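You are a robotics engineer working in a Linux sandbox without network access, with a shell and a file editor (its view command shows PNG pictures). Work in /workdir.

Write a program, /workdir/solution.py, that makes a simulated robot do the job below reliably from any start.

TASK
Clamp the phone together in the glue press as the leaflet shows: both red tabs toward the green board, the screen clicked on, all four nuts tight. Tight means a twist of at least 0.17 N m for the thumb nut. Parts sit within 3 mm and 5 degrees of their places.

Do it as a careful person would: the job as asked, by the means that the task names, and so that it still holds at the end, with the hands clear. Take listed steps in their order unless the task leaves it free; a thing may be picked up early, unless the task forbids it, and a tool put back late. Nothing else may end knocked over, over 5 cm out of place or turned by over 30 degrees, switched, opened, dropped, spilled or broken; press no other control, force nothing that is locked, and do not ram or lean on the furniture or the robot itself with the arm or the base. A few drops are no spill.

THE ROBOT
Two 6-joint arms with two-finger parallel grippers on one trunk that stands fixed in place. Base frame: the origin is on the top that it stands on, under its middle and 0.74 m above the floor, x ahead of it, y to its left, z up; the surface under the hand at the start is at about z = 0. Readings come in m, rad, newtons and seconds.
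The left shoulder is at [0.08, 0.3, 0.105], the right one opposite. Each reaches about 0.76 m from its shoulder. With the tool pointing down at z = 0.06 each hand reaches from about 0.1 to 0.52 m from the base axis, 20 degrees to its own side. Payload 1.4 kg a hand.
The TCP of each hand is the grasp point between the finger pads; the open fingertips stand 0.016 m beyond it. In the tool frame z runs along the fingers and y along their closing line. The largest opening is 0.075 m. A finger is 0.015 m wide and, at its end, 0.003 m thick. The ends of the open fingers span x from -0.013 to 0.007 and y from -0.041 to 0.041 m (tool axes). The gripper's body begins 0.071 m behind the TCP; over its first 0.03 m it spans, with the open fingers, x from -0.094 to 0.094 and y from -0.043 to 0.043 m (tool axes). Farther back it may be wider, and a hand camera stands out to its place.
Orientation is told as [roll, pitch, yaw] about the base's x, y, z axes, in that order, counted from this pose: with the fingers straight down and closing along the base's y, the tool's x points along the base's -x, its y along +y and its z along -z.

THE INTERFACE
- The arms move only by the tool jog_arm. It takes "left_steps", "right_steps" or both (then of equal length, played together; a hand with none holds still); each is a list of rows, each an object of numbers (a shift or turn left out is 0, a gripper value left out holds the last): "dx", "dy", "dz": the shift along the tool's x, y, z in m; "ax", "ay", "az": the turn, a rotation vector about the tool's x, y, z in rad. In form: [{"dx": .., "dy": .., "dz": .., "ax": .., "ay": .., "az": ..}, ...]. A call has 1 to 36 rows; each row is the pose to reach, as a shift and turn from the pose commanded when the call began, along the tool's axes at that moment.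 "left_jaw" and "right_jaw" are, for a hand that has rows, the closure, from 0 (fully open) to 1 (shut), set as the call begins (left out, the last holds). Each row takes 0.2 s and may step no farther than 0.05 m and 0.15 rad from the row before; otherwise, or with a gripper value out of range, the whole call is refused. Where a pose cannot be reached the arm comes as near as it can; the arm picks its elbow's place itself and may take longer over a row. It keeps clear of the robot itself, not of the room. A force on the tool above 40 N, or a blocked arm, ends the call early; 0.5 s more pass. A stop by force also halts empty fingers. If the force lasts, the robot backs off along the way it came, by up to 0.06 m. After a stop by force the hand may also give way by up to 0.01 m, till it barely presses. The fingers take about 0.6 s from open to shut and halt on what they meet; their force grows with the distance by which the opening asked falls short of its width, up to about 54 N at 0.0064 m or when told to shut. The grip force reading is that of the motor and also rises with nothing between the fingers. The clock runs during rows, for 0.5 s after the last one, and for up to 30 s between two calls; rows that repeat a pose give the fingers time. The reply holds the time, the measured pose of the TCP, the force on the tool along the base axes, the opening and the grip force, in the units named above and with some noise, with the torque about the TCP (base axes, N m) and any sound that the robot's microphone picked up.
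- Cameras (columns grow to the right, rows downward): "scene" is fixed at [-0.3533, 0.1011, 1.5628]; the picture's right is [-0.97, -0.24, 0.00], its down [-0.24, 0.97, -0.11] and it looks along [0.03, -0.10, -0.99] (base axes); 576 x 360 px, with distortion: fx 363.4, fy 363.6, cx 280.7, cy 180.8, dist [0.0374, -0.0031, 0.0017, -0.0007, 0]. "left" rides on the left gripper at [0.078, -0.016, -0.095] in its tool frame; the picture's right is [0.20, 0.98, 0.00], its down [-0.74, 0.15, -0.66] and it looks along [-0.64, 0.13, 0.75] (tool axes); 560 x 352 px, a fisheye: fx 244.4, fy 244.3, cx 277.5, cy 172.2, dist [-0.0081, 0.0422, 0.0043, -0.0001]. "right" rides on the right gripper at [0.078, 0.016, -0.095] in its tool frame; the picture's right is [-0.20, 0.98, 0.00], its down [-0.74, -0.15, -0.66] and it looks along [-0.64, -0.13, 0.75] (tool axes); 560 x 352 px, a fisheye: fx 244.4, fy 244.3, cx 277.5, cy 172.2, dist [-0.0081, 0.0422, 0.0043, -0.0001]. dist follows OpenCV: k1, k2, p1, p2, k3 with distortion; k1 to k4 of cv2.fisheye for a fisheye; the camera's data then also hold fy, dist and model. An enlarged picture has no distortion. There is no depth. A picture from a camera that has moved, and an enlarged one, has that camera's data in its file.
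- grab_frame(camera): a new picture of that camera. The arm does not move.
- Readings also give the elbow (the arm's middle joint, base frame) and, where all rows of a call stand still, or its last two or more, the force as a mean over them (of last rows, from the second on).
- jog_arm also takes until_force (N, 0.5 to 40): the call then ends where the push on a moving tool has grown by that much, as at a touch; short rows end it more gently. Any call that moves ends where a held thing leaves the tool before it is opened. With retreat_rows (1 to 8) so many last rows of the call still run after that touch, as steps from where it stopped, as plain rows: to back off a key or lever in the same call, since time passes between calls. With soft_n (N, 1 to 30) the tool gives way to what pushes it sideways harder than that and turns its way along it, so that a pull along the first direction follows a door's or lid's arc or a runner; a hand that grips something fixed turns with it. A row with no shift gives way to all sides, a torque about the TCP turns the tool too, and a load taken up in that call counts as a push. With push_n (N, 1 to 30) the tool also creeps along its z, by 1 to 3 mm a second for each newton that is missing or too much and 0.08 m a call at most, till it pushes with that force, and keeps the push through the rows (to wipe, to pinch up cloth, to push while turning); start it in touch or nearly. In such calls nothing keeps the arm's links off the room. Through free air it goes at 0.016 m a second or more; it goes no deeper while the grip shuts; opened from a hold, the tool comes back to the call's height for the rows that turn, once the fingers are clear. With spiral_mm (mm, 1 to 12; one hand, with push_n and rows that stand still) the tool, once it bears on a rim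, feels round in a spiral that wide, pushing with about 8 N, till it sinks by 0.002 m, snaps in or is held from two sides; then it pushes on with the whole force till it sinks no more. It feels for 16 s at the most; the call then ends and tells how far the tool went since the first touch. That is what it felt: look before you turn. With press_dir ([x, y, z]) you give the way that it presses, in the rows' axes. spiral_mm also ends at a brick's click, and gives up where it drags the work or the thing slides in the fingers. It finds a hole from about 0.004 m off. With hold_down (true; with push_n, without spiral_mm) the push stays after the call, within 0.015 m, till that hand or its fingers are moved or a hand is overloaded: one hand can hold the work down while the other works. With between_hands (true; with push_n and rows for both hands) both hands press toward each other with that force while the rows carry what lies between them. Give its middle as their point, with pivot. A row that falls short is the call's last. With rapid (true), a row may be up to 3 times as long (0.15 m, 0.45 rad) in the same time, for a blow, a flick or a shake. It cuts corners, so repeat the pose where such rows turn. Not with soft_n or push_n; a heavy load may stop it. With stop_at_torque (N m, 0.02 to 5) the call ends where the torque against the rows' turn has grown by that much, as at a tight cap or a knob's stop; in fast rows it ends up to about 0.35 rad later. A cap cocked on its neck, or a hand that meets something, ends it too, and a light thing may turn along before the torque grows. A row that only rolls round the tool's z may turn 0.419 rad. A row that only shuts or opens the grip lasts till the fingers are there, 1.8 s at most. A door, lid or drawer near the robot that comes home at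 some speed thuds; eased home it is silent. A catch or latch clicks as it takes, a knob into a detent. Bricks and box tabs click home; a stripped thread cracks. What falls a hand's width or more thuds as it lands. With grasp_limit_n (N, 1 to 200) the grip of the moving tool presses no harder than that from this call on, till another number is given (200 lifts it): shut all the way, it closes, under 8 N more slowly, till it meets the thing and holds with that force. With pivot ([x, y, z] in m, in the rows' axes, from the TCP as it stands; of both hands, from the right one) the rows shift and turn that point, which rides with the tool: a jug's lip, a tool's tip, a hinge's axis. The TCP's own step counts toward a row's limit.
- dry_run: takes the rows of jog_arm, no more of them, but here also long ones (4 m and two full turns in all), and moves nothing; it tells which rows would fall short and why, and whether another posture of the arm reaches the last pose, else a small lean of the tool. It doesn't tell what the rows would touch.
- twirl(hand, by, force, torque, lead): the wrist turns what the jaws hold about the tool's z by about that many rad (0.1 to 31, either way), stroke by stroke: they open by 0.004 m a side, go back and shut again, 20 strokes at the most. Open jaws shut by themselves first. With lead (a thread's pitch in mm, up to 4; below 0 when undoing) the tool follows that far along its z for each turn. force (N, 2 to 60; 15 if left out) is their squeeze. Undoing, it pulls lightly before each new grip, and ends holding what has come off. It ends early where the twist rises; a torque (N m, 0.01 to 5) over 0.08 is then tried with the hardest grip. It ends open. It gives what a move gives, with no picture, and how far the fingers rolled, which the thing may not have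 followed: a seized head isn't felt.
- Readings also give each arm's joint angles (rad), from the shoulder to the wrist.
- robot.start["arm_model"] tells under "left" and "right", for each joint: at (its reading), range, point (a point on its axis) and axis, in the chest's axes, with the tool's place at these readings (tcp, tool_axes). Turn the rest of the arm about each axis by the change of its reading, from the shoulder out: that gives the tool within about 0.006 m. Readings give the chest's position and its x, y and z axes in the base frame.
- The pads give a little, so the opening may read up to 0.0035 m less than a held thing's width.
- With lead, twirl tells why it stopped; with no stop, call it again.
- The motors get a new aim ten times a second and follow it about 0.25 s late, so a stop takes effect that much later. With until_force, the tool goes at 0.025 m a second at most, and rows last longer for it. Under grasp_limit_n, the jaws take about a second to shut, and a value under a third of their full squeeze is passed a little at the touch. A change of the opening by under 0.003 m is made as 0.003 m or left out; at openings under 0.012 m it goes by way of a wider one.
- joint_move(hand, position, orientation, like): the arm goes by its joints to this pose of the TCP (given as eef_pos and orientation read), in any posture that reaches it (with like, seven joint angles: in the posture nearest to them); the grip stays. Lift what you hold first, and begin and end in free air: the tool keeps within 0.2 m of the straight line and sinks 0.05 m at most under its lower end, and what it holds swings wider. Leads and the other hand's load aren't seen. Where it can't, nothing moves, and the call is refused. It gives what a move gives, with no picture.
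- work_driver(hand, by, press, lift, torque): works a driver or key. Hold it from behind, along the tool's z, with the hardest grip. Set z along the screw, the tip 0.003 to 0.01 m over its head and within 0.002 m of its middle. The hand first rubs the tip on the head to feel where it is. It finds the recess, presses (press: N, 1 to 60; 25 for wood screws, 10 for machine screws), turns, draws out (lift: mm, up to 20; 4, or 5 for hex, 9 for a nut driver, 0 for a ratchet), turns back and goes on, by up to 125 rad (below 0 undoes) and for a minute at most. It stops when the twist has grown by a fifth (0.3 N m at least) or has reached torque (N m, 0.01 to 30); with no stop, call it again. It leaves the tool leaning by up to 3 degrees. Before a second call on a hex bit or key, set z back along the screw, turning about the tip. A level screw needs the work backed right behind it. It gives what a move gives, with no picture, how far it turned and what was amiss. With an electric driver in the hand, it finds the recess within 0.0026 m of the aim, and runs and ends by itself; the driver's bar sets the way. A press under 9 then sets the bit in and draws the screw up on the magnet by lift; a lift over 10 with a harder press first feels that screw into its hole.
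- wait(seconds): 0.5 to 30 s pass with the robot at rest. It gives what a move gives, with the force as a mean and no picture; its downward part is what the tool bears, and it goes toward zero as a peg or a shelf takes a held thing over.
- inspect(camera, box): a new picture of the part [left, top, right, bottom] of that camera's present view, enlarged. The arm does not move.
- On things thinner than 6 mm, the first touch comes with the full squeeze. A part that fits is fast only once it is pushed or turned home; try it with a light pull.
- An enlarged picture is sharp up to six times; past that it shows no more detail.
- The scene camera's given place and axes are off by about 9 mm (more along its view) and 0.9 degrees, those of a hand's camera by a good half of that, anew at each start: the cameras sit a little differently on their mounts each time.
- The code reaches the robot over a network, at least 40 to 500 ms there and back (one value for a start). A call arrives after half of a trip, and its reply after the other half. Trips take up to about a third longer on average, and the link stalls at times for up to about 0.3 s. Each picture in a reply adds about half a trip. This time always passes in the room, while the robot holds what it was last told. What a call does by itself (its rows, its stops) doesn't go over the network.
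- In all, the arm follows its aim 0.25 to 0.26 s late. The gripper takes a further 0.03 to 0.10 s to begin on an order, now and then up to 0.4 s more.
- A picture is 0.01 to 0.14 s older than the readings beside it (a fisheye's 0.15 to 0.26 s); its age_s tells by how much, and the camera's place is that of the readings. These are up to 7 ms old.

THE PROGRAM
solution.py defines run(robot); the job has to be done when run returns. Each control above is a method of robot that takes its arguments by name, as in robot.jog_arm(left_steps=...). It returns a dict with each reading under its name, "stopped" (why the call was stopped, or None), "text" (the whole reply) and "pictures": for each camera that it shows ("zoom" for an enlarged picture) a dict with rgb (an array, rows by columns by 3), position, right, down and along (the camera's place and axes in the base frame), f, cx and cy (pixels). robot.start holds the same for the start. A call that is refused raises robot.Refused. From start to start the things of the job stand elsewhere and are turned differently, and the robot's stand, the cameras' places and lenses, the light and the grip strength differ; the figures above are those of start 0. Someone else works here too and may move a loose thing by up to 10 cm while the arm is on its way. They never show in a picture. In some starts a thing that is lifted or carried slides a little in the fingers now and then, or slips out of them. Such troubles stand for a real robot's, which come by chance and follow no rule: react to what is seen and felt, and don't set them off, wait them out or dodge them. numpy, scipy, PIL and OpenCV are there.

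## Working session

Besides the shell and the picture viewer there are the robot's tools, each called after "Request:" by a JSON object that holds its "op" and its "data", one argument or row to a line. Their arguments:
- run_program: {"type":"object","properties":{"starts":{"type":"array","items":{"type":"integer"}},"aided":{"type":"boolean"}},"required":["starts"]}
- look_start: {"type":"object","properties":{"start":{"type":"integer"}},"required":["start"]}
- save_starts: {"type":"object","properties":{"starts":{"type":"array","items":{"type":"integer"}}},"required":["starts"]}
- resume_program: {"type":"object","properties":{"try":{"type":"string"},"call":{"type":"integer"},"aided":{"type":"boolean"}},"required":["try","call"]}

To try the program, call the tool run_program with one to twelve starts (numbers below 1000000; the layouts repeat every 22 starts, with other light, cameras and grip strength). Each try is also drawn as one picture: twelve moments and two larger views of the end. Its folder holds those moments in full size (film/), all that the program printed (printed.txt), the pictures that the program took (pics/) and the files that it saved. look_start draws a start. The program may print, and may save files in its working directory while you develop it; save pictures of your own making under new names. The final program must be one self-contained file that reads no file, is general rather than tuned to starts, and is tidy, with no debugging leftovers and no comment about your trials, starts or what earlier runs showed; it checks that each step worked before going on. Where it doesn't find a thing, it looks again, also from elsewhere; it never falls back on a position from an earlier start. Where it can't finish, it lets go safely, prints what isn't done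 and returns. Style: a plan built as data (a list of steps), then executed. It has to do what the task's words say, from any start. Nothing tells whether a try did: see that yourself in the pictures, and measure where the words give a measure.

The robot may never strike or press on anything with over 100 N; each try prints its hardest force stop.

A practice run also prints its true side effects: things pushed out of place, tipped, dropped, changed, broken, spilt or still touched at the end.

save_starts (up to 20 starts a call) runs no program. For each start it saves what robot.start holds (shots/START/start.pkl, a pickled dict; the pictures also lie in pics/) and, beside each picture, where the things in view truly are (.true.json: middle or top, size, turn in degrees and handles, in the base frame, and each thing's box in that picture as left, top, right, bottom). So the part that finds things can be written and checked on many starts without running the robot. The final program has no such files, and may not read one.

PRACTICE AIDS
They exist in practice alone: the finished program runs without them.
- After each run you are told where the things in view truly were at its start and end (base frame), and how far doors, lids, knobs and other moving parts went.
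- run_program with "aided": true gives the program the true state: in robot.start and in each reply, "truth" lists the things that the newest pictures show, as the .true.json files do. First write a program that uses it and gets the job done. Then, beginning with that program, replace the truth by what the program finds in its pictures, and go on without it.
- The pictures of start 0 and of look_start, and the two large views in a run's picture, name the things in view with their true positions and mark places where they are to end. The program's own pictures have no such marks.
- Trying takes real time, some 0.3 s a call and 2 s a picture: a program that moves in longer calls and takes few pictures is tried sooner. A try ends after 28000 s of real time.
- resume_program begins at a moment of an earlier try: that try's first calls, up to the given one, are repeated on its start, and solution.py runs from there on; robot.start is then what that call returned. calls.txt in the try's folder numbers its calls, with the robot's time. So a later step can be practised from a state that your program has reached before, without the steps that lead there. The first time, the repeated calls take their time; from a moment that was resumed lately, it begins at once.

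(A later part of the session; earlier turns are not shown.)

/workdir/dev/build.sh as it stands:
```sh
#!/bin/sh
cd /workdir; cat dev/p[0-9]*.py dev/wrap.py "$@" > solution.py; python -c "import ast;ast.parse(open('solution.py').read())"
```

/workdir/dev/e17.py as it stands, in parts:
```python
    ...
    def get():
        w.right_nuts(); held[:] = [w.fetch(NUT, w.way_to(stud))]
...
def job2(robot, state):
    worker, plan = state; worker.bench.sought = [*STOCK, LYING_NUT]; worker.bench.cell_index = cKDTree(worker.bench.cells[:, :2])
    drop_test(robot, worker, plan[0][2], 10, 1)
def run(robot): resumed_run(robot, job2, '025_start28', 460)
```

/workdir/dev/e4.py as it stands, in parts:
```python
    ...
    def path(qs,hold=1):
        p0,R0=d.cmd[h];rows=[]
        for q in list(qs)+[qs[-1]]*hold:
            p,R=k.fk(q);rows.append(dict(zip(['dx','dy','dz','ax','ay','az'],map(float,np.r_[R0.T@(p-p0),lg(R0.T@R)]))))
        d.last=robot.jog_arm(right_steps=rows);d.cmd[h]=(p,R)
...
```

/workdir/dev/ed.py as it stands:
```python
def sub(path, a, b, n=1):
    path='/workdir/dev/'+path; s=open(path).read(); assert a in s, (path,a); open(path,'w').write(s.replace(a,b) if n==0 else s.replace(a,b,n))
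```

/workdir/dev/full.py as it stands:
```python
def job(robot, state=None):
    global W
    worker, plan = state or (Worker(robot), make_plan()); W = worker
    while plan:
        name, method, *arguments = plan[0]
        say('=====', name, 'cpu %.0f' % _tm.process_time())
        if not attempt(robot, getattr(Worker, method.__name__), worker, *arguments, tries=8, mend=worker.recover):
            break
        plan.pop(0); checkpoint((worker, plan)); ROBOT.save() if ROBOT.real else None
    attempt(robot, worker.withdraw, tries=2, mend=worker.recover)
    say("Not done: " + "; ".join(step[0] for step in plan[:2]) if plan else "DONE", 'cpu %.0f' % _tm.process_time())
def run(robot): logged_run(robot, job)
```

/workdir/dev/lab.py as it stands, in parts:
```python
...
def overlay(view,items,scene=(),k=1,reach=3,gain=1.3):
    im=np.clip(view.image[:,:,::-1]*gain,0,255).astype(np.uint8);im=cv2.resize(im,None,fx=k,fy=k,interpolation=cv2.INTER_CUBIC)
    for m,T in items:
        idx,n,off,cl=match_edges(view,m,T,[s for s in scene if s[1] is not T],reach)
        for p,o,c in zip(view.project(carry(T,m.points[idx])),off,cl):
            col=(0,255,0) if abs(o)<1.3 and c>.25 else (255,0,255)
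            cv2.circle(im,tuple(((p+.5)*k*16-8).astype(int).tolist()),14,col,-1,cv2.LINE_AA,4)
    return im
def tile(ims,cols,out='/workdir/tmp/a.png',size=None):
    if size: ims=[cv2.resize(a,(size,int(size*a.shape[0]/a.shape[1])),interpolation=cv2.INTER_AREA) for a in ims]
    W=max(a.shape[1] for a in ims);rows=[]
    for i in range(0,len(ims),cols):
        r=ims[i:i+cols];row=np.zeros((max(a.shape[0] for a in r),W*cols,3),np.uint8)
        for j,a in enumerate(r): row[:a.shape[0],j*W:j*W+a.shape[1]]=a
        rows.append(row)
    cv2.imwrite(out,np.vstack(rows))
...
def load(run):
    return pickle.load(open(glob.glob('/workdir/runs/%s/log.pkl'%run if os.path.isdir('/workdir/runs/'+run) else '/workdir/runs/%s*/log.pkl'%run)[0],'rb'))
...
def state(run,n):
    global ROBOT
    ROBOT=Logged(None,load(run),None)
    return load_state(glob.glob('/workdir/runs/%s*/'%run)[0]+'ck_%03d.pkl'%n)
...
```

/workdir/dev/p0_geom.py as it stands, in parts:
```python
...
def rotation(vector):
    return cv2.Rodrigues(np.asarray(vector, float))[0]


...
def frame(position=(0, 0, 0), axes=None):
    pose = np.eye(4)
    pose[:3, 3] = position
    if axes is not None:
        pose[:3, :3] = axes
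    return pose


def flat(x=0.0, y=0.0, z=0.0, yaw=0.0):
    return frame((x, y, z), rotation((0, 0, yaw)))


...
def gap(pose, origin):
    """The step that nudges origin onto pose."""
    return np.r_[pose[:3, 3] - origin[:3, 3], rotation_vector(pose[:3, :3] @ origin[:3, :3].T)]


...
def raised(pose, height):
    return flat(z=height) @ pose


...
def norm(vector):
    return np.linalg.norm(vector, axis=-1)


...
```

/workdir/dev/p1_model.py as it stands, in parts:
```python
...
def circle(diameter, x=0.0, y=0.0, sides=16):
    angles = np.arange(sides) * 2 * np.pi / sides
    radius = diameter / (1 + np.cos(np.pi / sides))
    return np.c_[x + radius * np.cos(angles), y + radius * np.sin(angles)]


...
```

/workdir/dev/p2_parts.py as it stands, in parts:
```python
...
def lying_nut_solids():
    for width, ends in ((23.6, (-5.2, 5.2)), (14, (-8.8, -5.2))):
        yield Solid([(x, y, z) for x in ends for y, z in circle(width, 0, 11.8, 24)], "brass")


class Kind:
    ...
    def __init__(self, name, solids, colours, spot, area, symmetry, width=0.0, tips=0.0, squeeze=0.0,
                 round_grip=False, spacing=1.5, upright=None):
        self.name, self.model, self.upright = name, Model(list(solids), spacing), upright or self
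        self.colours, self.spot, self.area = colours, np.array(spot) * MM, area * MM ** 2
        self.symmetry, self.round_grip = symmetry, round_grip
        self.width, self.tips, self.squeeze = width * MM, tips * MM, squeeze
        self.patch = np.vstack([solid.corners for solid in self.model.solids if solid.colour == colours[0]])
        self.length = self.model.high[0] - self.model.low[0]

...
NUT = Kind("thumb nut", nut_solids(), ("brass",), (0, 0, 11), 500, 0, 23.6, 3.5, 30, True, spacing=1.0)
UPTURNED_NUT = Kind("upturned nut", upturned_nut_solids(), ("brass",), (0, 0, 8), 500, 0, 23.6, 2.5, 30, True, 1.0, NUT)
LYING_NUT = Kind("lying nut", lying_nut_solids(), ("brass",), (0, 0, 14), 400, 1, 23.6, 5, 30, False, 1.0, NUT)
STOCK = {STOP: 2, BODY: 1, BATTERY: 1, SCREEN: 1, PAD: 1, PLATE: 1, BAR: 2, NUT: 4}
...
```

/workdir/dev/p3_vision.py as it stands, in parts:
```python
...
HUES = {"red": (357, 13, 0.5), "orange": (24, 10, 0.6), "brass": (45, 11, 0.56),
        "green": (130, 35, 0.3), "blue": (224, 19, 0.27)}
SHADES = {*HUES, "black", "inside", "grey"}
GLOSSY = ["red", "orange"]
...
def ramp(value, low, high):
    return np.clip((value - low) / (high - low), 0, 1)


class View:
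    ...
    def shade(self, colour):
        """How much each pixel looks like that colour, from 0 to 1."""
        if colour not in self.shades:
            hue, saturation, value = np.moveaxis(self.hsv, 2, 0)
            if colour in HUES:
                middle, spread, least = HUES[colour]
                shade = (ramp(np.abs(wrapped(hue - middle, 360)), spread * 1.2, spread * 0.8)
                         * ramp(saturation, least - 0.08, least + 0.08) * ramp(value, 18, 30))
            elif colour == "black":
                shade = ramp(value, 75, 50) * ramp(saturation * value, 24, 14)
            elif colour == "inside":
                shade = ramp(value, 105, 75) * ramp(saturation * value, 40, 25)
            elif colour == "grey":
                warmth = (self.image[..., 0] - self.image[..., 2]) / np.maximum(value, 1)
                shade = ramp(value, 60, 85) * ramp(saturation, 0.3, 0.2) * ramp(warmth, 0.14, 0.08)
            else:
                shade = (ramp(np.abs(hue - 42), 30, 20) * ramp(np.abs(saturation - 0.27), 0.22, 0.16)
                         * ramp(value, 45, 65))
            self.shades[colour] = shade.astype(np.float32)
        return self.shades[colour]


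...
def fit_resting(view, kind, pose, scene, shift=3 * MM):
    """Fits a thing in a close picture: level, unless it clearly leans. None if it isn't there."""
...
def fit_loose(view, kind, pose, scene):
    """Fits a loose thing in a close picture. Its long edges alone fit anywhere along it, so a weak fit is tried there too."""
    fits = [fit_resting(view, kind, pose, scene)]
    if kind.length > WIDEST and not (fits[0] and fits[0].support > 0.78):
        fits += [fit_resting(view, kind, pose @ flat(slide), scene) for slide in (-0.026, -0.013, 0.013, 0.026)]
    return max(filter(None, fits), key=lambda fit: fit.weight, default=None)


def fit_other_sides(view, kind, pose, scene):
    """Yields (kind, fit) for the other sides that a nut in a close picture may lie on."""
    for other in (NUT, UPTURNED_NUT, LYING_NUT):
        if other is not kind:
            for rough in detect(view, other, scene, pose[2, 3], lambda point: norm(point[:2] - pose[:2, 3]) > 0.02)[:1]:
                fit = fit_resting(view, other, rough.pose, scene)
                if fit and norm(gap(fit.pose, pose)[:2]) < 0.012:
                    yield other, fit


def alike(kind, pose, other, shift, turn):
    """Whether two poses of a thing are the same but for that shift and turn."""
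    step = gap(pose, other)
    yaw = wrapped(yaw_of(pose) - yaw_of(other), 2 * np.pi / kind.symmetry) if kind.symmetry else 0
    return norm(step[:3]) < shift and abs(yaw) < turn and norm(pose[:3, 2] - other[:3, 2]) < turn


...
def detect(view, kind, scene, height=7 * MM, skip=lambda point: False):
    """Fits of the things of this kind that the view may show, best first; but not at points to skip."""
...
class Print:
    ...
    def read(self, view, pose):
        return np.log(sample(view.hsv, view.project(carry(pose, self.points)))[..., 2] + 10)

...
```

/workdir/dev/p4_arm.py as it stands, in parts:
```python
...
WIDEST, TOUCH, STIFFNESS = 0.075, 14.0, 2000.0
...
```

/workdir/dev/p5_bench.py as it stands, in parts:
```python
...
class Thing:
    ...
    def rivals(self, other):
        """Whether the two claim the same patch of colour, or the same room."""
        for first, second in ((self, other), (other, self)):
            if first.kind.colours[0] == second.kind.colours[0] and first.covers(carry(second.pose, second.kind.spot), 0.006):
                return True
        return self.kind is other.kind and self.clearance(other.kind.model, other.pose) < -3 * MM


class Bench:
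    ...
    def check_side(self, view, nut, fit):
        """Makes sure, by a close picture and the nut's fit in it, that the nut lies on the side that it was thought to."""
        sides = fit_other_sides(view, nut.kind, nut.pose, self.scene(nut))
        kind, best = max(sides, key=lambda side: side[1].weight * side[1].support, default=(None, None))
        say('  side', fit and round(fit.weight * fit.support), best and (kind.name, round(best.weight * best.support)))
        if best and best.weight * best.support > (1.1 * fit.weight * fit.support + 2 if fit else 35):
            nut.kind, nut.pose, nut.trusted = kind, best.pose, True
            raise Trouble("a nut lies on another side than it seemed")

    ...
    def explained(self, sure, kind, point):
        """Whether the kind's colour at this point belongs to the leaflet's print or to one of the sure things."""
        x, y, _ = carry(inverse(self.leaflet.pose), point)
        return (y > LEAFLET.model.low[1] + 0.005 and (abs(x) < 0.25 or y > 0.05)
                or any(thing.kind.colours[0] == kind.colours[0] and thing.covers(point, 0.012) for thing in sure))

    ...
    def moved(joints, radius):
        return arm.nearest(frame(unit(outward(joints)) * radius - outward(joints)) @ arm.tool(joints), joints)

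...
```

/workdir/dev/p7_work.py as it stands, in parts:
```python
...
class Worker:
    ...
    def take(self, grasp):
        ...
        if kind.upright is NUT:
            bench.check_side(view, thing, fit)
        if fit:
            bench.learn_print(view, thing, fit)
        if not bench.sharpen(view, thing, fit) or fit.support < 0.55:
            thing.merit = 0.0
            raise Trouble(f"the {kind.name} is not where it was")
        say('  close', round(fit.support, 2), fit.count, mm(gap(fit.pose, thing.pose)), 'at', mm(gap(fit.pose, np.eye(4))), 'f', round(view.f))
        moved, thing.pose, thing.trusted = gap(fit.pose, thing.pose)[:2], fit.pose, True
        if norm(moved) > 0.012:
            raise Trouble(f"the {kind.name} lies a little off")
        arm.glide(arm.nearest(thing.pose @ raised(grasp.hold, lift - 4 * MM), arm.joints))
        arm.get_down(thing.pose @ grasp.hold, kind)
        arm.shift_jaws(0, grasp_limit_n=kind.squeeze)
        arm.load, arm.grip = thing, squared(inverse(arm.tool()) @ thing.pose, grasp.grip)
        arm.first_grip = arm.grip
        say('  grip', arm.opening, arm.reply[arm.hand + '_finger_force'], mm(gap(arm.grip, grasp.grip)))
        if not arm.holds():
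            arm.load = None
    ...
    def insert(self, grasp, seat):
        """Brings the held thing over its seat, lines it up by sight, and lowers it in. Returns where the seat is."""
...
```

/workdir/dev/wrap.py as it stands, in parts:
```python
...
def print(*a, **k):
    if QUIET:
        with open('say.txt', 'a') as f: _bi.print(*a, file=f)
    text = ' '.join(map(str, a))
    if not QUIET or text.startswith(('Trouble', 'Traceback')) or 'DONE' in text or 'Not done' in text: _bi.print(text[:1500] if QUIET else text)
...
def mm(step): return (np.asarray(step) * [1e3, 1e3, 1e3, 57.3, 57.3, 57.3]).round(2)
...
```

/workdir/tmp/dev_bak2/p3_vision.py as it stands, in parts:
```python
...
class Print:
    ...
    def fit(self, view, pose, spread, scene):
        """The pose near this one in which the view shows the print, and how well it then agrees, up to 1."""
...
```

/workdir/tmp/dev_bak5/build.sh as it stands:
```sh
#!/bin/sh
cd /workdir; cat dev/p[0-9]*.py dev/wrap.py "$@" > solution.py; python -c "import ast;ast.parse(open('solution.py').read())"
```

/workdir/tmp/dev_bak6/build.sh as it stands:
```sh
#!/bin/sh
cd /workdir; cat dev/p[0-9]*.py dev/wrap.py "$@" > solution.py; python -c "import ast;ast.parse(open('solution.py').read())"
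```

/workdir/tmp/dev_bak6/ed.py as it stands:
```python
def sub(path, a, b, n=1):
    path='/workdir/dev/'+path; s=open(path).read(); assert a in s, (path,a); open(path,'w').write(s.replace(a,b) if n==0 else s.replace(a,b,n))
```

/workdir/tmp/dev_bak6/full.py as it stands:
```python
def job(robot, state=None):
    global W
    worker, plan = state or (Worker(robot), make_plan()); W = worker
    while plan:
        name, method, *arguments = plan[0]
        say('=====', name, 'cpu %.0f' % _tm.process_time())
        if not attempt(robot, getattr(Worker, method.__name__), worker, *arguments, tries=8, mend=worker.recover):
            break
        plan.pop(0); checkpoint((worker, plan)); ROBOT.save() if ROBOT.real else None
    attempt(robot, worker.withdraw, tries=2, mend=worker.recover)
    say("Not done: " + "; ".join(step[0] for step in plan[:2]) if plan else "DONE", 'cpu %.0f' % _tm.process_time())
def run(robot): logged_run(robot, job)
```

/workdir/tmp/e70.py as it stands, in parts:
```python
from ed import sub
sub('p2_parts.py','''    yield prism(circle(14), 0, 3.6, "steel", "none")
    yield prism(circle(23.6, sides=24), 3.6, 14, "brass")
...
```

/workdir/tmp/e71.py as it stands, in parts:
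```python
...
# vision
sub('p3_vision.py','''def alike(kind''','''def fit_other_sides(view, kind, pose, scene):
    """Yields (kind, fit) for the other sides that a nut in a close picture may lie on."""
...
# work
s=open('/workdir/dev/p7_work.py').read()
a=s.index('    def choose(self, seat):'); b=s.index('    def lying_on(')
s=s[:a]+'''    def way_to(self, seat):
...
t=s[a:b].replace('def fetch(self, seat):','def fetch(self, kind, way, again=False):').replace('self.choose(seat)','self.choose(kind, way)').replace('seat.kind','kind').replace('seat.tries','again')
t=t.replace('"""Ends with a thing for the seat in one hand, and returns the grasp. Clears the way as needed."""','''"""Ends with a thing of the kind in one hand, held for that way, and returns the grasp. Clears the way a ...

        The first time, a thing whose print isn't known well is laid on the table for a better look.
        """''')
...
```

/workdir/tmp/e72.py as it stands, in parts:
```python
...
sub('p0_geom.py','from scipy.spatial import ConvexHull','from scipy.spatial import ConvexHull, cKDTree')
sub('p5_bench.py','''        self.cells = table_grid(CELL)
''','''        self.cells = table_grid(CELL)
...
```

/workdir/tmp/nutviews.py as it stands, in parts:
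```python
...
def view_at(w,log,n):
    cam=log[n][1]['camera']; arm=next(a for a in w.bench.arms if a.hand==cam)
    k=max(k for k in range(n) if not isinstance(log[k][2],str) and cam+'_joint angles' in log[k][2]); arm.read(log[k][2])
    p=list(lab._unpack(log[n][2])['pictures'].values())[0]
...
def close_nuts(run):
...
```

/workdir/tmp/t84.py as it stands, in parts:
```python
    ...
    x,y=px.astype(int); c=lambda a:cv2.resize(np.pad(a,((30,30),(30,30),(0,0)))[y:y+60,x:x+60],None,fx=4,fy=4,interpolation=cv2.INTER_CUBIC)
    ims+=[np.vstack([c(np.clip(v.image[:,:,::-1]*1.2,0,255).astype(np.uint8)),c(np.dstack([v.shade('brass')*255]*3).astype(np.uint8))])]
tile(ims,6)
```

View /workdir/tmp/a.png

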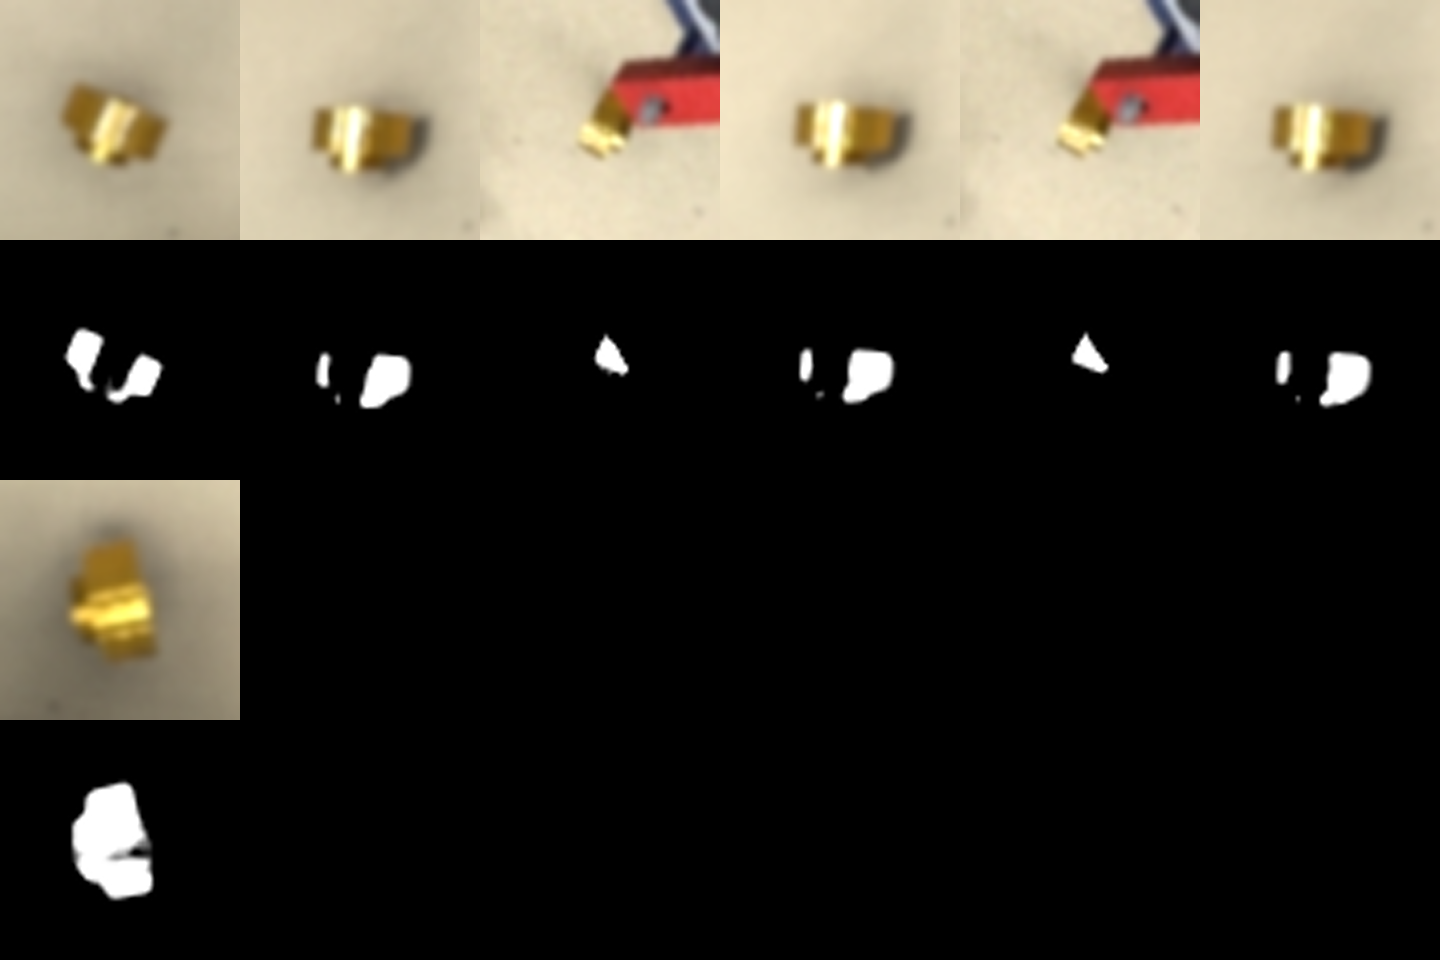

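```bash
cd /workdir; cat > tmp/e74.py <<'E'
from ed import sub
sub('p2_parts.py','''circle(width, 0, 11.8, 24)], "brass")''','''circle(width, 0, 11.8, 24)], "knurl")''')
sub('p2_parts.py','''lying_nut_solids(), ("brass",)''','''lying_nut_solids(), ("knurl",)''')
sub('p2_parts.py','''        self.patch = np''','''        self.colour = self.upright.colours[0]
        self.patch = np''')
sub('p3_vision.py','''SHADES = {*HUES, "black"''','''SHADES = {*HUES, "knurl", "black"''')
sub('p3_vision.py','''            elif colour == "black":
''','''            elif colour == "knurl":
                glint = cv2.getStructuringElement(cv2.MORPH_ELLIPSE, (int(0.026 * self.f) * 2 + 1,) * 2)
                shade = cv2.morphologyEx(self.shade("brass"), cv2.MORPH_CLOSE, glint)
            elif colour == "black":
''')
sub('p3_vision.py','''    """Fits a loose thing in a close picture. Its long edges alone fit anywhere along it, so a weak fit is tried there too."""
    fits = [fit_resting(view, kind, pose, scene)]
    if kind.length > WIDEST and not (fits[0] and fits[0].support > 0.78):
        fits += [fit_resting(view, kind, pose @ flat(slide), scene) for slide in (-0.026, -0.013, 0.013, 0.026)]
    return''','''    """Fits a loose thing in a close picture. After a weak fit it tries a long thing farther along, and a lying nut leaning."""
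    fits, moves = [fit_resting(view, kind, pose, scene)], []
    if kind.length > WIDEST:
        moves = [flat(slide) for slide in (-0.026, -0.013, 0.013, 0.026)]
    elif kind is LYING_NUT:
        moves = [frame(kind.model.middle, rotation((0, lean, 0))) @ frame(-kind.model.middle) for lean in (-0.8, -0.4, 0.4, 0.8)]
    if not (fits[0] and fits[0].support > 0.78):
        fits += [fit_resting(view, kind, pose @ move, scene) for move in moves]
    return''')
sub('p3_vision.py','''                fit = fit_resting(view, other, rough.pose, scene)
''','''                fit = fit_loose(view, other, rough.pose, scene)
''')
sub('p5_bench.py','first.kind.colours[0] == second.kind.colours[0]','first.kind.colour == second.kind.colour')
sub('p5_bench.py','thing.kind.colours[0] == kind.colours[0]','thing.kind.colour == kind.colour')
sub('p7_work.py','''        moved, thing.pose, thing.trusted = gap(fit.pose, thing.pose)[:2], fit.pose, True
        if norm(moved) > 0.012:
''','''        moved, thing.pose, thing.trusted = gap(fit.pose, thing.pose), fit.pose, True
        if norm(moved[:2]) > 0.012 or norm(moved[3:]) > 0.35:
''')
E
PYTHONPATH=dev python tmp/e74.py; python tmp/t84.py
cat > tmp/t85.py <<'E'
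import sys; sys.path.insert(0,'/workdir/tmp'); from nutviews import *
run='027_start28'; log=load(run); w,_=state(run,737); b=w.bench
scene=[(t.kind.model,t.pose) for t in (b.press,b.leaflet,*b.things) if t is b.press or t is b.leaflet or t.done]
ims=[]
for n,k,p in [(700,LYING_NUT,flat(.150,-.031,-.002,2.36)),(717,LYING_NUT,flat(.357,.034,0,.78)),(748,NUT,flat(.214,.132,.015)),(765,LYING_NUT,flat(.214,.134,.010,-.1)),(795,LYING_NUT,flat(.216,.133,.009,-.1)),(809,LYING_NUT,flat(.212,.134,.011,-.15)),(822,LYING_NUT,flat(.212,.134,.011,-.15)),(809,NUT,flat(.214,.132,.015)),(765,NUT,flat(.214,.132,.015))]:
    v=view_at(w,log,n); t=time.time(); f=fit_loose(v,k,p,scene)
    d=lambda f:f and '%.2f %d s%.0f %s'%(f.support,f.count,f.weight*f.support,mm(gap(f.pose,np.eye(4))).round())
    o=list(fit_other_sides(v,k,p,scene))
    print(n,k.name,d(f),[(kk.name,d(ff)) for kk,ff in o],'%.1f s'%(time.time()-t))
    best=max(([(k,f)] if f else [])+o,key=lambda s:s[1].weight*s[1].support,default=None)
    ims.append(overlay(v,[(best[0].model,best[1].pose)] if best else [],scene))
tile(ims,3,size=450)
E
python tmp/t85.py
```

```text
590 scale 1.02 steep 0.99 patches 1 true start 0.99 86 c0.77 lying ['0.93 82 m27 yaw 136', '0.77 68 m13 yaw -44', '0.56 54 m4 yaw 180'] nut []
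624 scale 0.94 steep 0.90 patches 1 true start 0.89 73 c0.56 lying [] nut []
643 scale 0.51 steep 0.57 patches 1 true start 0.95 38 c0.27 lying ['0.96 22 m5 yaw -90', '0.86 24 m3 yaw -142'] nut ['1.00 m5']
658 scale 0.94 steep 0.90 patches 1 true start 0.94 77 c0.54 lying ['0.79 64 m9 yaw -44'] nut []
677 scale 0.51 steep 0.56 patches 1 true start 0.98 40 c0.28 lying ['0.92 24 m3 yaw 130', '0.83 25 m2 yaw -142'] nut ['0.79 m2']
696 scale 0.95 steep 0.90 patches 1 true start 0.94 77 c0.54 lying ['0.80 65 m9 yaw -44'] nut []
698 scale 1.15 steep 0.92 patches 1 true start 0.98 81 c0.90 lying ['0.99 82 m41 yaw 136', '0.57 48 m5 yaw -59', '0.53 46 m3 yaw 102'] nut []
700 lying nut 0.82 70 s48 [148. -32.  -0.  -2.  -1. 136.] [] 0.4 s
717 lying nut 0.88 81 s61 [359.  36.  -0.   0.  -0.  46.] [] 0.4 s
748 thumb nut None [] 0.4 s
765 lying nut 0.66 50 s30 [206. 136.  15.  14.  38.   0.] [] 1.8 s
795 lying nut 1.00 72 s64 [206. 135.  16.  15.  36.  -0.] [] 1.9 s
809 lying nut 1.00 72 s65 [206. 136.  16.   7.  41.  -2.] [] 1.8 s
822 lying nut 0.82 75 s53 [207. 136.  16.   6.  40.  -3.] [] 2.4 s
809 thumb nut None [] 1.2 s
765 thumb nut None [('lying nut', '0.94 73 s61 [ 206.  133.   17.  -55.    4. -167.]')] 2.5 s
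```

View /workdir/tmp/a.png

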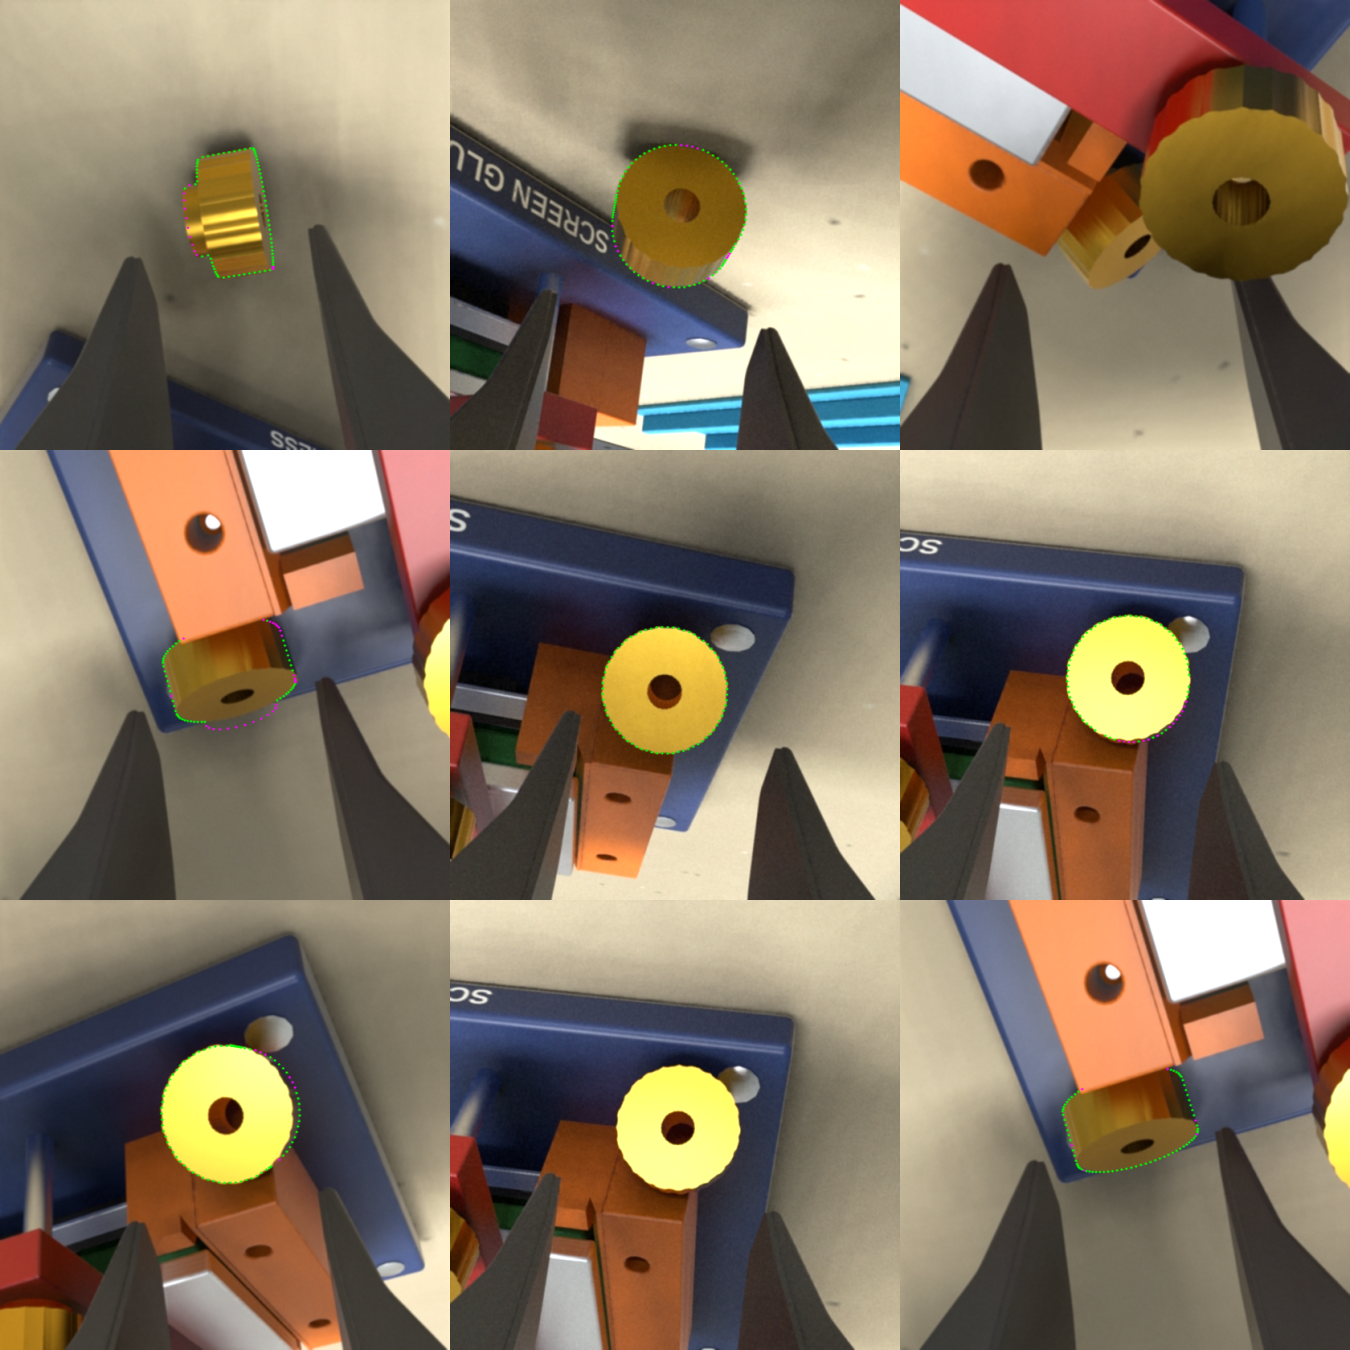

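```bash
cd /workdir; cat > tmp/e75.py <<'E'
from ed import sub
sub('p3_vision.py','''                glint = cv2.getStructuringElement(cv2.MORPH_ELLIPSE, (int(0.026 * self.f) * 2 + 1,) * 2)
                shade = cv2.morphologyEx(self.shade("brass"), cv2.MORPH_CLOSE, glint)
''','''                disc = cv2.getStructuringElement(cv2.MORPH_ELLIPSE, (int(0.026 * self.f) * 2 + 1,) * 2)
                glint = cv2.dilate(self.shade("brass"), disc) * np.maximum(ramp(saturation, 0.33, 0.43) * (np.abs(hue - 48) < 16),
                                                                           ramp(value / np.median(value), 1.3, 1.45))
                shade = cv2.morphologyEx(np.maximum(self.shade("brass"), glint), cv2.MORPH_CLOSE, disc)
''')
E
PYTHONPATH=dev python tmp/e75.py; sed -i "s/v.shade('brass')/v.shade('knurl')/" tmp/t84.py; python tmp/t85.py;  python tmp/t84.py
```

```text
700 lying nut 0.86 73 s55 [148. -32.  -1.  -1.   0. 136.] [] 0.4 s
717 lying nut 0.89 82 s63 [359.  36.  -0.   0.  -0.  46.] [] 0.4 s
748 thumb nut None [] 0.4 s
765 lying nut 0.69 53 s32 [206. 136.  15.  14.  37.   0.] [] 2.6 s
795 lying nut 0.99 71 s64 [206. 135.  16.  14.  35.  -3.] [] 3.0 s
809 lying nut 0.99 71 s64 [206. 135.  16.   6.  41.  -1.] [] 2.9 s
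822 lying nut 0.86 78 s60 [206. 136.  16.   5.  40.  -3.] [] 2.8 s
809 thumb nut None [] 1.5 s
765 thumb nut None [('lying nut', '0.82 64 s48 [ 205.  133.   14.  -56.   -0. -166.]')] 4.3 s
590 scale 1.02 steep 0.99 patches 1 true start 0.99 86 c0.99 lying ['0.93 82 m36 yaw 136', '0.64 61 m8 yaw 165', '0.62 53 m7 yaw -43'] nut []
624 scale 0.94 steep 0.90 patches 1 true start 0.89 73 c0.89 lying ['0.87 71 m23 yaw 135', '0.53 46 m3 yaw -48'] nut []
643 scale 0.51 steep 0.57 patches 1 true start 0.91 32 c0.63 lying ['0.77 24 m3 yaw -141', '0.69 22 m2 yaw 47', '0.72 21 m2 yaw -11'] nut ['1.00 m5']
658 scale 0.94 steep 0.90 patches 1 true start 0.94 77 c0.85 lying ['0.91 75 m26 yaw 135', '0.81 66 m12 yaw -44'] nut []
677 scale 0.51 steep 0.56 patches 1 true start 0.94 33 c0.71 lying ['1.00 33 m6 yaw 134', '0.87 27 m5 yaw -142', '0.73 24 m3 yaw 45'] nut ['0.79 m2']
696 scale 0.95 steep 0.90 patches 1 true start 0.95 78 c0.85 lying ['0.92 76 m26 yaw 135', '0.83 67 m13 yaw -44'] nut []
698 scale 1.15 steep 0.92 patches 1 true start 0.98 81 c0.95 lying ['0.99 82 m44 yaw 136', '0.88 72 m21 yaw -43'] nut []
```

View /workdir/tmp/a.png

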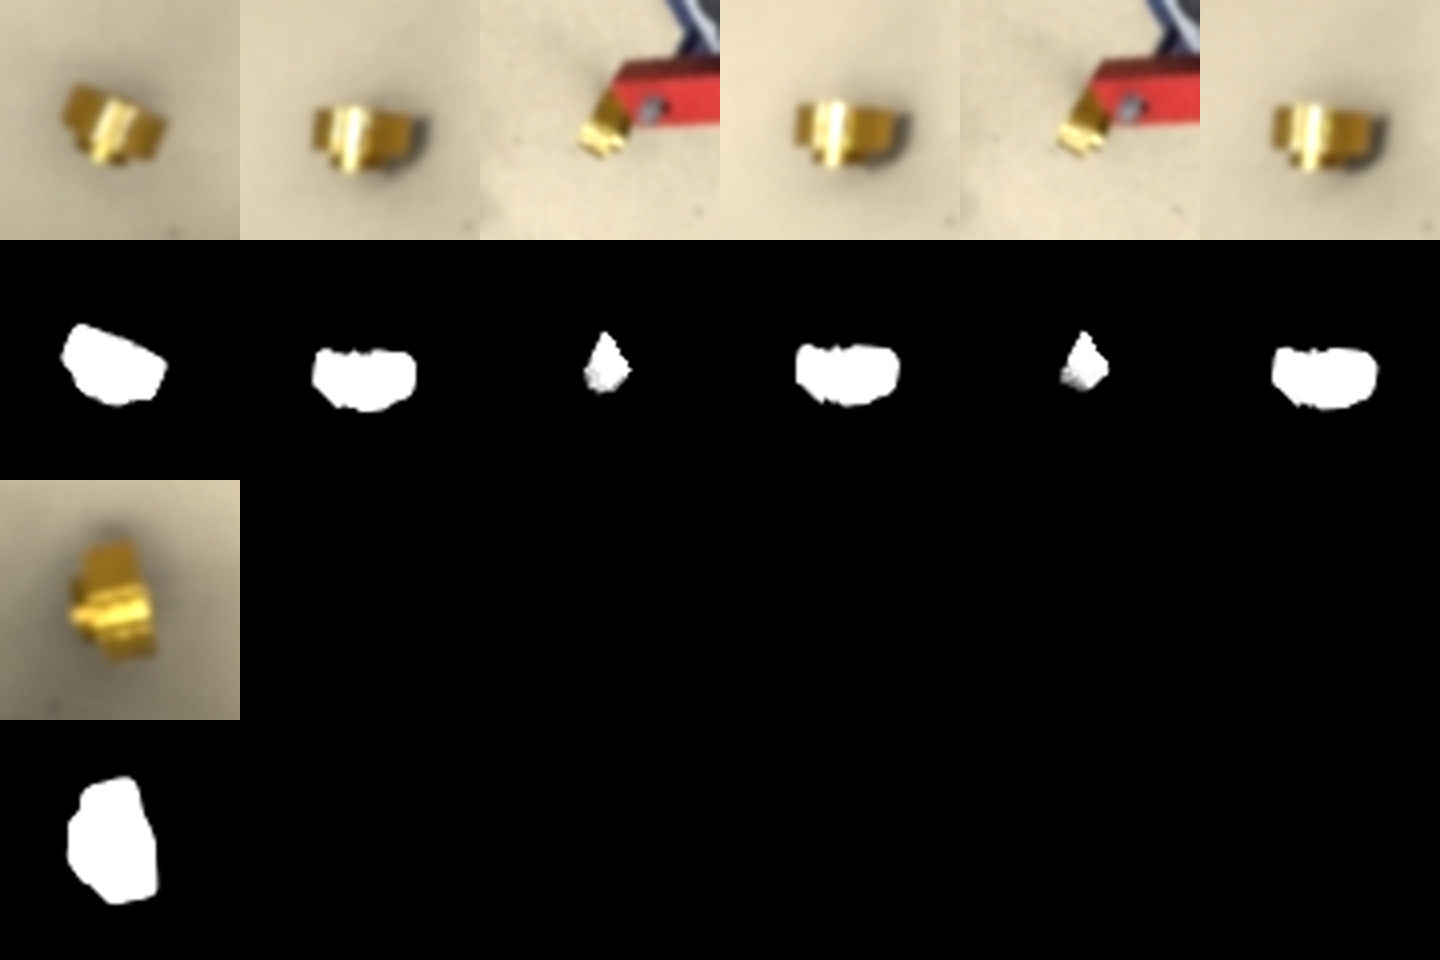

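```bash
cd /workdir; cat > tmp/t86.py <<'E'
import sys; sys.path.insert(0,'/workdir/tmp'); from nutviews import *
for run in sys.argv[1:]:
    out=[]
    for n,v,pose,scene,tilt in close_nuts(run):
        f=fit_loose(v,NUT,pose,scene); o=dict(fit_other_sides(v,NUT,pose,scene)); s=lambda f:round(f.weight*f.support) if f else 0
        a,u,l=s(f),s(o.get(UPTURNED_NUT)),s(o.get(LYING_NUT))
        out.append('%d/%d/%d%s'%(a,u,l,' <<<SWITCH(tilt %s #%d)'%(tilt,n) if max(u,l)>(1.1*a+2 if f else 35) else ''))
    print(run,*out,flush=True)
E
(python tmp/t86.py 025_start25 025_start27 025_start28 025_start29 025_start31 025_start32 024_start17 024_start18 024_start23 024_start24 > tmp/o1.txt 2>&1 &) ; python tmp/t86.py 025_start36 025_start37 025_start38 025_start41 025_start51 025_start73 024_start26 024_start33 024_start34 024_start35; sleep 15; cat tmp/o1.txt; sed -i 's/drop_test(robot, worker, plan\[0\]\[2\], 10, 1)/drop_test(robot, worker, plan[0][2], 8, 2, 0.17)/' dev/e17.py; dev/build.sh dev/full.py dev/e17.py
```

```text
025_start36 75/46/0 86/72/58 76/65/55 86/67/0
025_start37 72/51/36 76/59/57 85/66/51 71/0/0 66/54/63
025_start38 73/66/58 73/68/50 82/72/44 75/58/0
025_start41 74/44/0 75/45/0 87/50/0 72/50/0 72/45/0
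025_start51 72/44/49 85/53/0 69/47/0 83/0/0 81/52/38
025_start73 80/52/42 88/55/39 78/56/0 60/0/0 86/53/64
024_start26 72/40/40 80/52/37 63/33/30 84/53/0
024_start33 83/60/59 80/51/38 84/55/41 71/53/0
024_start34 82/53/55 75/49/0 61/0/0 76/58/0 77/48/0
024_start35 77/55/56 78/47/34 76/49/0 78/55/41
025_start25 84/55/0 87/56/45 73/49/0 82/52/0
025_start27 76/73/56 75/58/62 80/76/55 75/60/31 71/0/0
025_start28 75/65/58 81/65/39 74/55/54 64/86/0 <<<SWITCH(tilt 180 #466) 66/91/0 <<<SWITCH(tilt 180 #520) 59/75/40 <<<SWITCH(tilt None #572) 19/0/0 54/0/0 48/0/0
025_start29 85/53/0 85/54/0 76/44/56 63/0/0 91/53/0
025_start31 70/47/59 74/67/40 63/47/37 81/64/56
025_start32 82/67/56 73/61/0 83/73/48 71/0/0
024_start17 85/55/0 85/53/0 86/52/56 57/37/0
024_start18 81/49/0 74/64/40 83/50/0 74/46/52
024_start23 77/56/54 82/58/64 89/68/55 77/66/63 78/66/42
024_start24 75/46/0 63/36/0 71/42/58 74/54/0
```

```bash
cd /workdir; cat > tmp/e76.py <<'E'
from ed import sub
s=open('/workdir/dev/p3_vision.py').read()
a=s.index('def fit_other_sides'); b=s.index('def alike(')
s=s[:a]+'''def fit_other_sides(view, kind, pose, scene):
    """Yields (kind, fit) for the other sides that a nut in a close picture may lie on."""
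    for other in (NUT, UPTURNED_NUT, LYING_NUT):
        if other is kind:
            continue
        if LYING_NUT in (kind, other):
            starts = [fit.pose for fit in detect(view, other, scene, pose[2, 3], lambda point: norm(point[:2] - pose[:2, 3]) > 0.02)]
        else:
            starts = [raised(pose, kind.spot[2] - other.spot[2])]
        fit = starts and fit_loose(view, other, starts[0], scene)
        if fit and norm(gap(fit.pose, pose)[:2]) < 0.015:
            yield other, fit


'''+s[b:]
open('/workdir/dev/p3_vision.py','w').write(s)
sub('p2_parts.py','("brass",), (0, 0, 8), 500','("brass",), (0, 0, 7.4), 500')
sub('p5_bench.py','fit_other_sides(view, nut.kind, nut.pose, self.scene(nut))','fit_other_sides(view, nut.kind, (fit or nut).pose, self.scene(nut))')
E
PYTHONPATH=dev python tmp/e76.py; (python tmp/t86.py 025_start25 025_start27 025_start28 025_start29 025_start31 025_start32 024_start17 024_start18 024_start23 024_start24 > tmp/o1.txt 2>&1 &) ; python tmp/t86.py 025_start36 025_start37 025_start38 025_start41 025_start51 025_start73 024_start26 024_start33 024_start34 024_start35; sleep 15; cat tmp/o1.txt; dev/build.sh dev/full.py dev/e17.py
```

```text
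025_start36 75/46/0 86/72/58 76/65/55 86/67/0
025_start37 72/51/36 76/60/57 85/69/51 71/46/0 66/54/63
025_start38 73/65/58 73/67/50 82/72/44 75/59/0
025_start41 74/44/0 75/44/0 87/50/0 72/51/0 72/44/0
025_start51 72/44/49 85/53/0 69/47/0 83/48/0 81/52/38
025_start73 80/52/42 88/55/39 78/56/0 60/40/0 86/53/64
024_start26 72/43/40 80/52/37 63/33/30 84/53/0
024_start33 83/60/59 80/51/38 84/55/41 71/52/0
024_start34 82/52/55 75/49/0 61/40/0 76/57/0 77/48/0
024_start35 77/55/56 78/47/34 76/49/0 78/55/41
025_start25 84/55/0 87/55/45 73/49/0 82/52/0
025_start27 76/73/56 75/58/62 80/76/55 75/60/31 71/47/0
025_start28 75/66/58 81/65/39 74/57/54 64/86/0 <<<SWITCH(tilt 180 #466) 66/90/0 <<<SWITCH(tilt 180 #520) 59/76/40 <<<SWITCH(tilt None #572) 19/18/0 54/70/0 <<<SWITCH(tilt 180 #688) 48/67/0 <<<SWITCH(tilt None #743)
025_start29 85/53/0 85/55/0 76/43/56 63/36/0 91/53/0
025_start31 70/47/59 74/67/40 63/49/37 81/65/56
025_start32 82/67/56 73/61/0 83/73/48 71/43/0
024_start17 85/55/0 85/53/0 86/52/56 57/38/0
024_start18 81/49/0 74/65/40 83/50/0 74/46/52
024_start23 77/57/54 82/59/64 89/68/55 77/64/63 78/65/42
024_start24 75/46/0 63/36/0 71/46/58 74/54/0
```

Request:
{"op": "resume_program", "data": {
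  "try": "025_start28",
  "call": 460,
  "aided": true
}}

```text
start 28: the program ran to its end; ended at 1305 s after 146 calls; force stops 0; side effects: none; picture: runs/028_start28/film.png
truly, at the start (base frame, m): end stop middle [0.394, 0.181, 0.013], turned -99.0 degrees; end stop middle [0.365, 0.095, 0.013], turned 12.0 degrees; open phone body middle [0.263, 0.284, 0.015], turned -81.0 degrees; slim battery middle [0.37, 0.39, 0.01], turned 72.0 degrees; press pad middle [0.233, -0.173, 0.016], turned -83.0 degrees; pressure plate middle [0.325, -0.161, 0.025], turned -83.0 degrees; clamp bar middle [0.396, -0.152, 0.017], turned 7.0 degrees; clamp bar middle [0.446, -0.145, 0.017], turned 7.0 degrees; replacement screen middle [0.358, 0.298, 0.013], turned -81.0 degrees; thumb nut middle [0.466, 0.017, 0.007], turned 178.0 degrees; thumb nut middle [0.444, 0.068, 0.007], turned -167.0 degrees; parts rest middle [0.355, 0.298, 0.006], turned -81.0 degrees; parts rest middle [0.335, -0.16, 0.006], turned -83.0 degrees; scrap tray middle [0.37, 0.56, 0.012], turned -90.0 degrees; leaflet middle [0.614, 0.06, 0.133], turned -90.0 degrees; cracked lcd middle [0.24, 0.57, 0.015], turned -90.0 degrees
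truly, at the end (base frame, m): end stop middle [0.265, -0.007, 0.025], turned -90.0 degrees; end stop middle [0.265, 0.127, 0.025], turned 90.0 degrees; open phone body middle [0.265, 0.061, 0.023], turned -90.0 degrees; press pad middle [0.265, 0.059, 0.033], turned -91.0 degrees; pressure plate middle [0.265, 0.06, 0.05], turned -90.0 degrees; clamp bar middle [0.265, 0.096, 0.048], turned 90.0 degrees; clamp bar middle [0.265, 0.024, 0.048], turned -90.0 degrees; replacement screen middle [0.265, 0.061, 0.028], turned -91.0 degrees; thumb nut middle [0.218, 0.096, 0.06], turned 64.0 degrees; thumb nut middle [0.202, -0.122, 0.007], turned 93.0 degrees; thumb nut middle [0.011, -0.077, 0.007], turned 173.0 degrees; thumb nut middle [0.312, 0.024, 0.06], turned 110.0 degrees; parts rest middle [0.335, -0.16, 0.006], turned -83.0 degrees; cracked lcd middle [0.24, 0.57, 0.015], turned -90.0 degrees; parts rest middle [0.24, 0.57, 0.006], turned -90.0 degrees; scrap tray middle [0.37, 0.56, 0.012], turned -90.0 degrees
Trouble: a nut lies on another side than it seemed.
Trouble: the lying nut is not in the fingers.
Trouble: the lying nut lies a little off.
Trouble: the right arm did not get through.
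Trouble: the right arm did not get through.
Trouble: the right arm did not get through.
Trouble: the right arm did not get through.
Trouble: the right arm did not get through.
Trouble-free marker: fetch 0 False in 224 s #607 cpu 43
```

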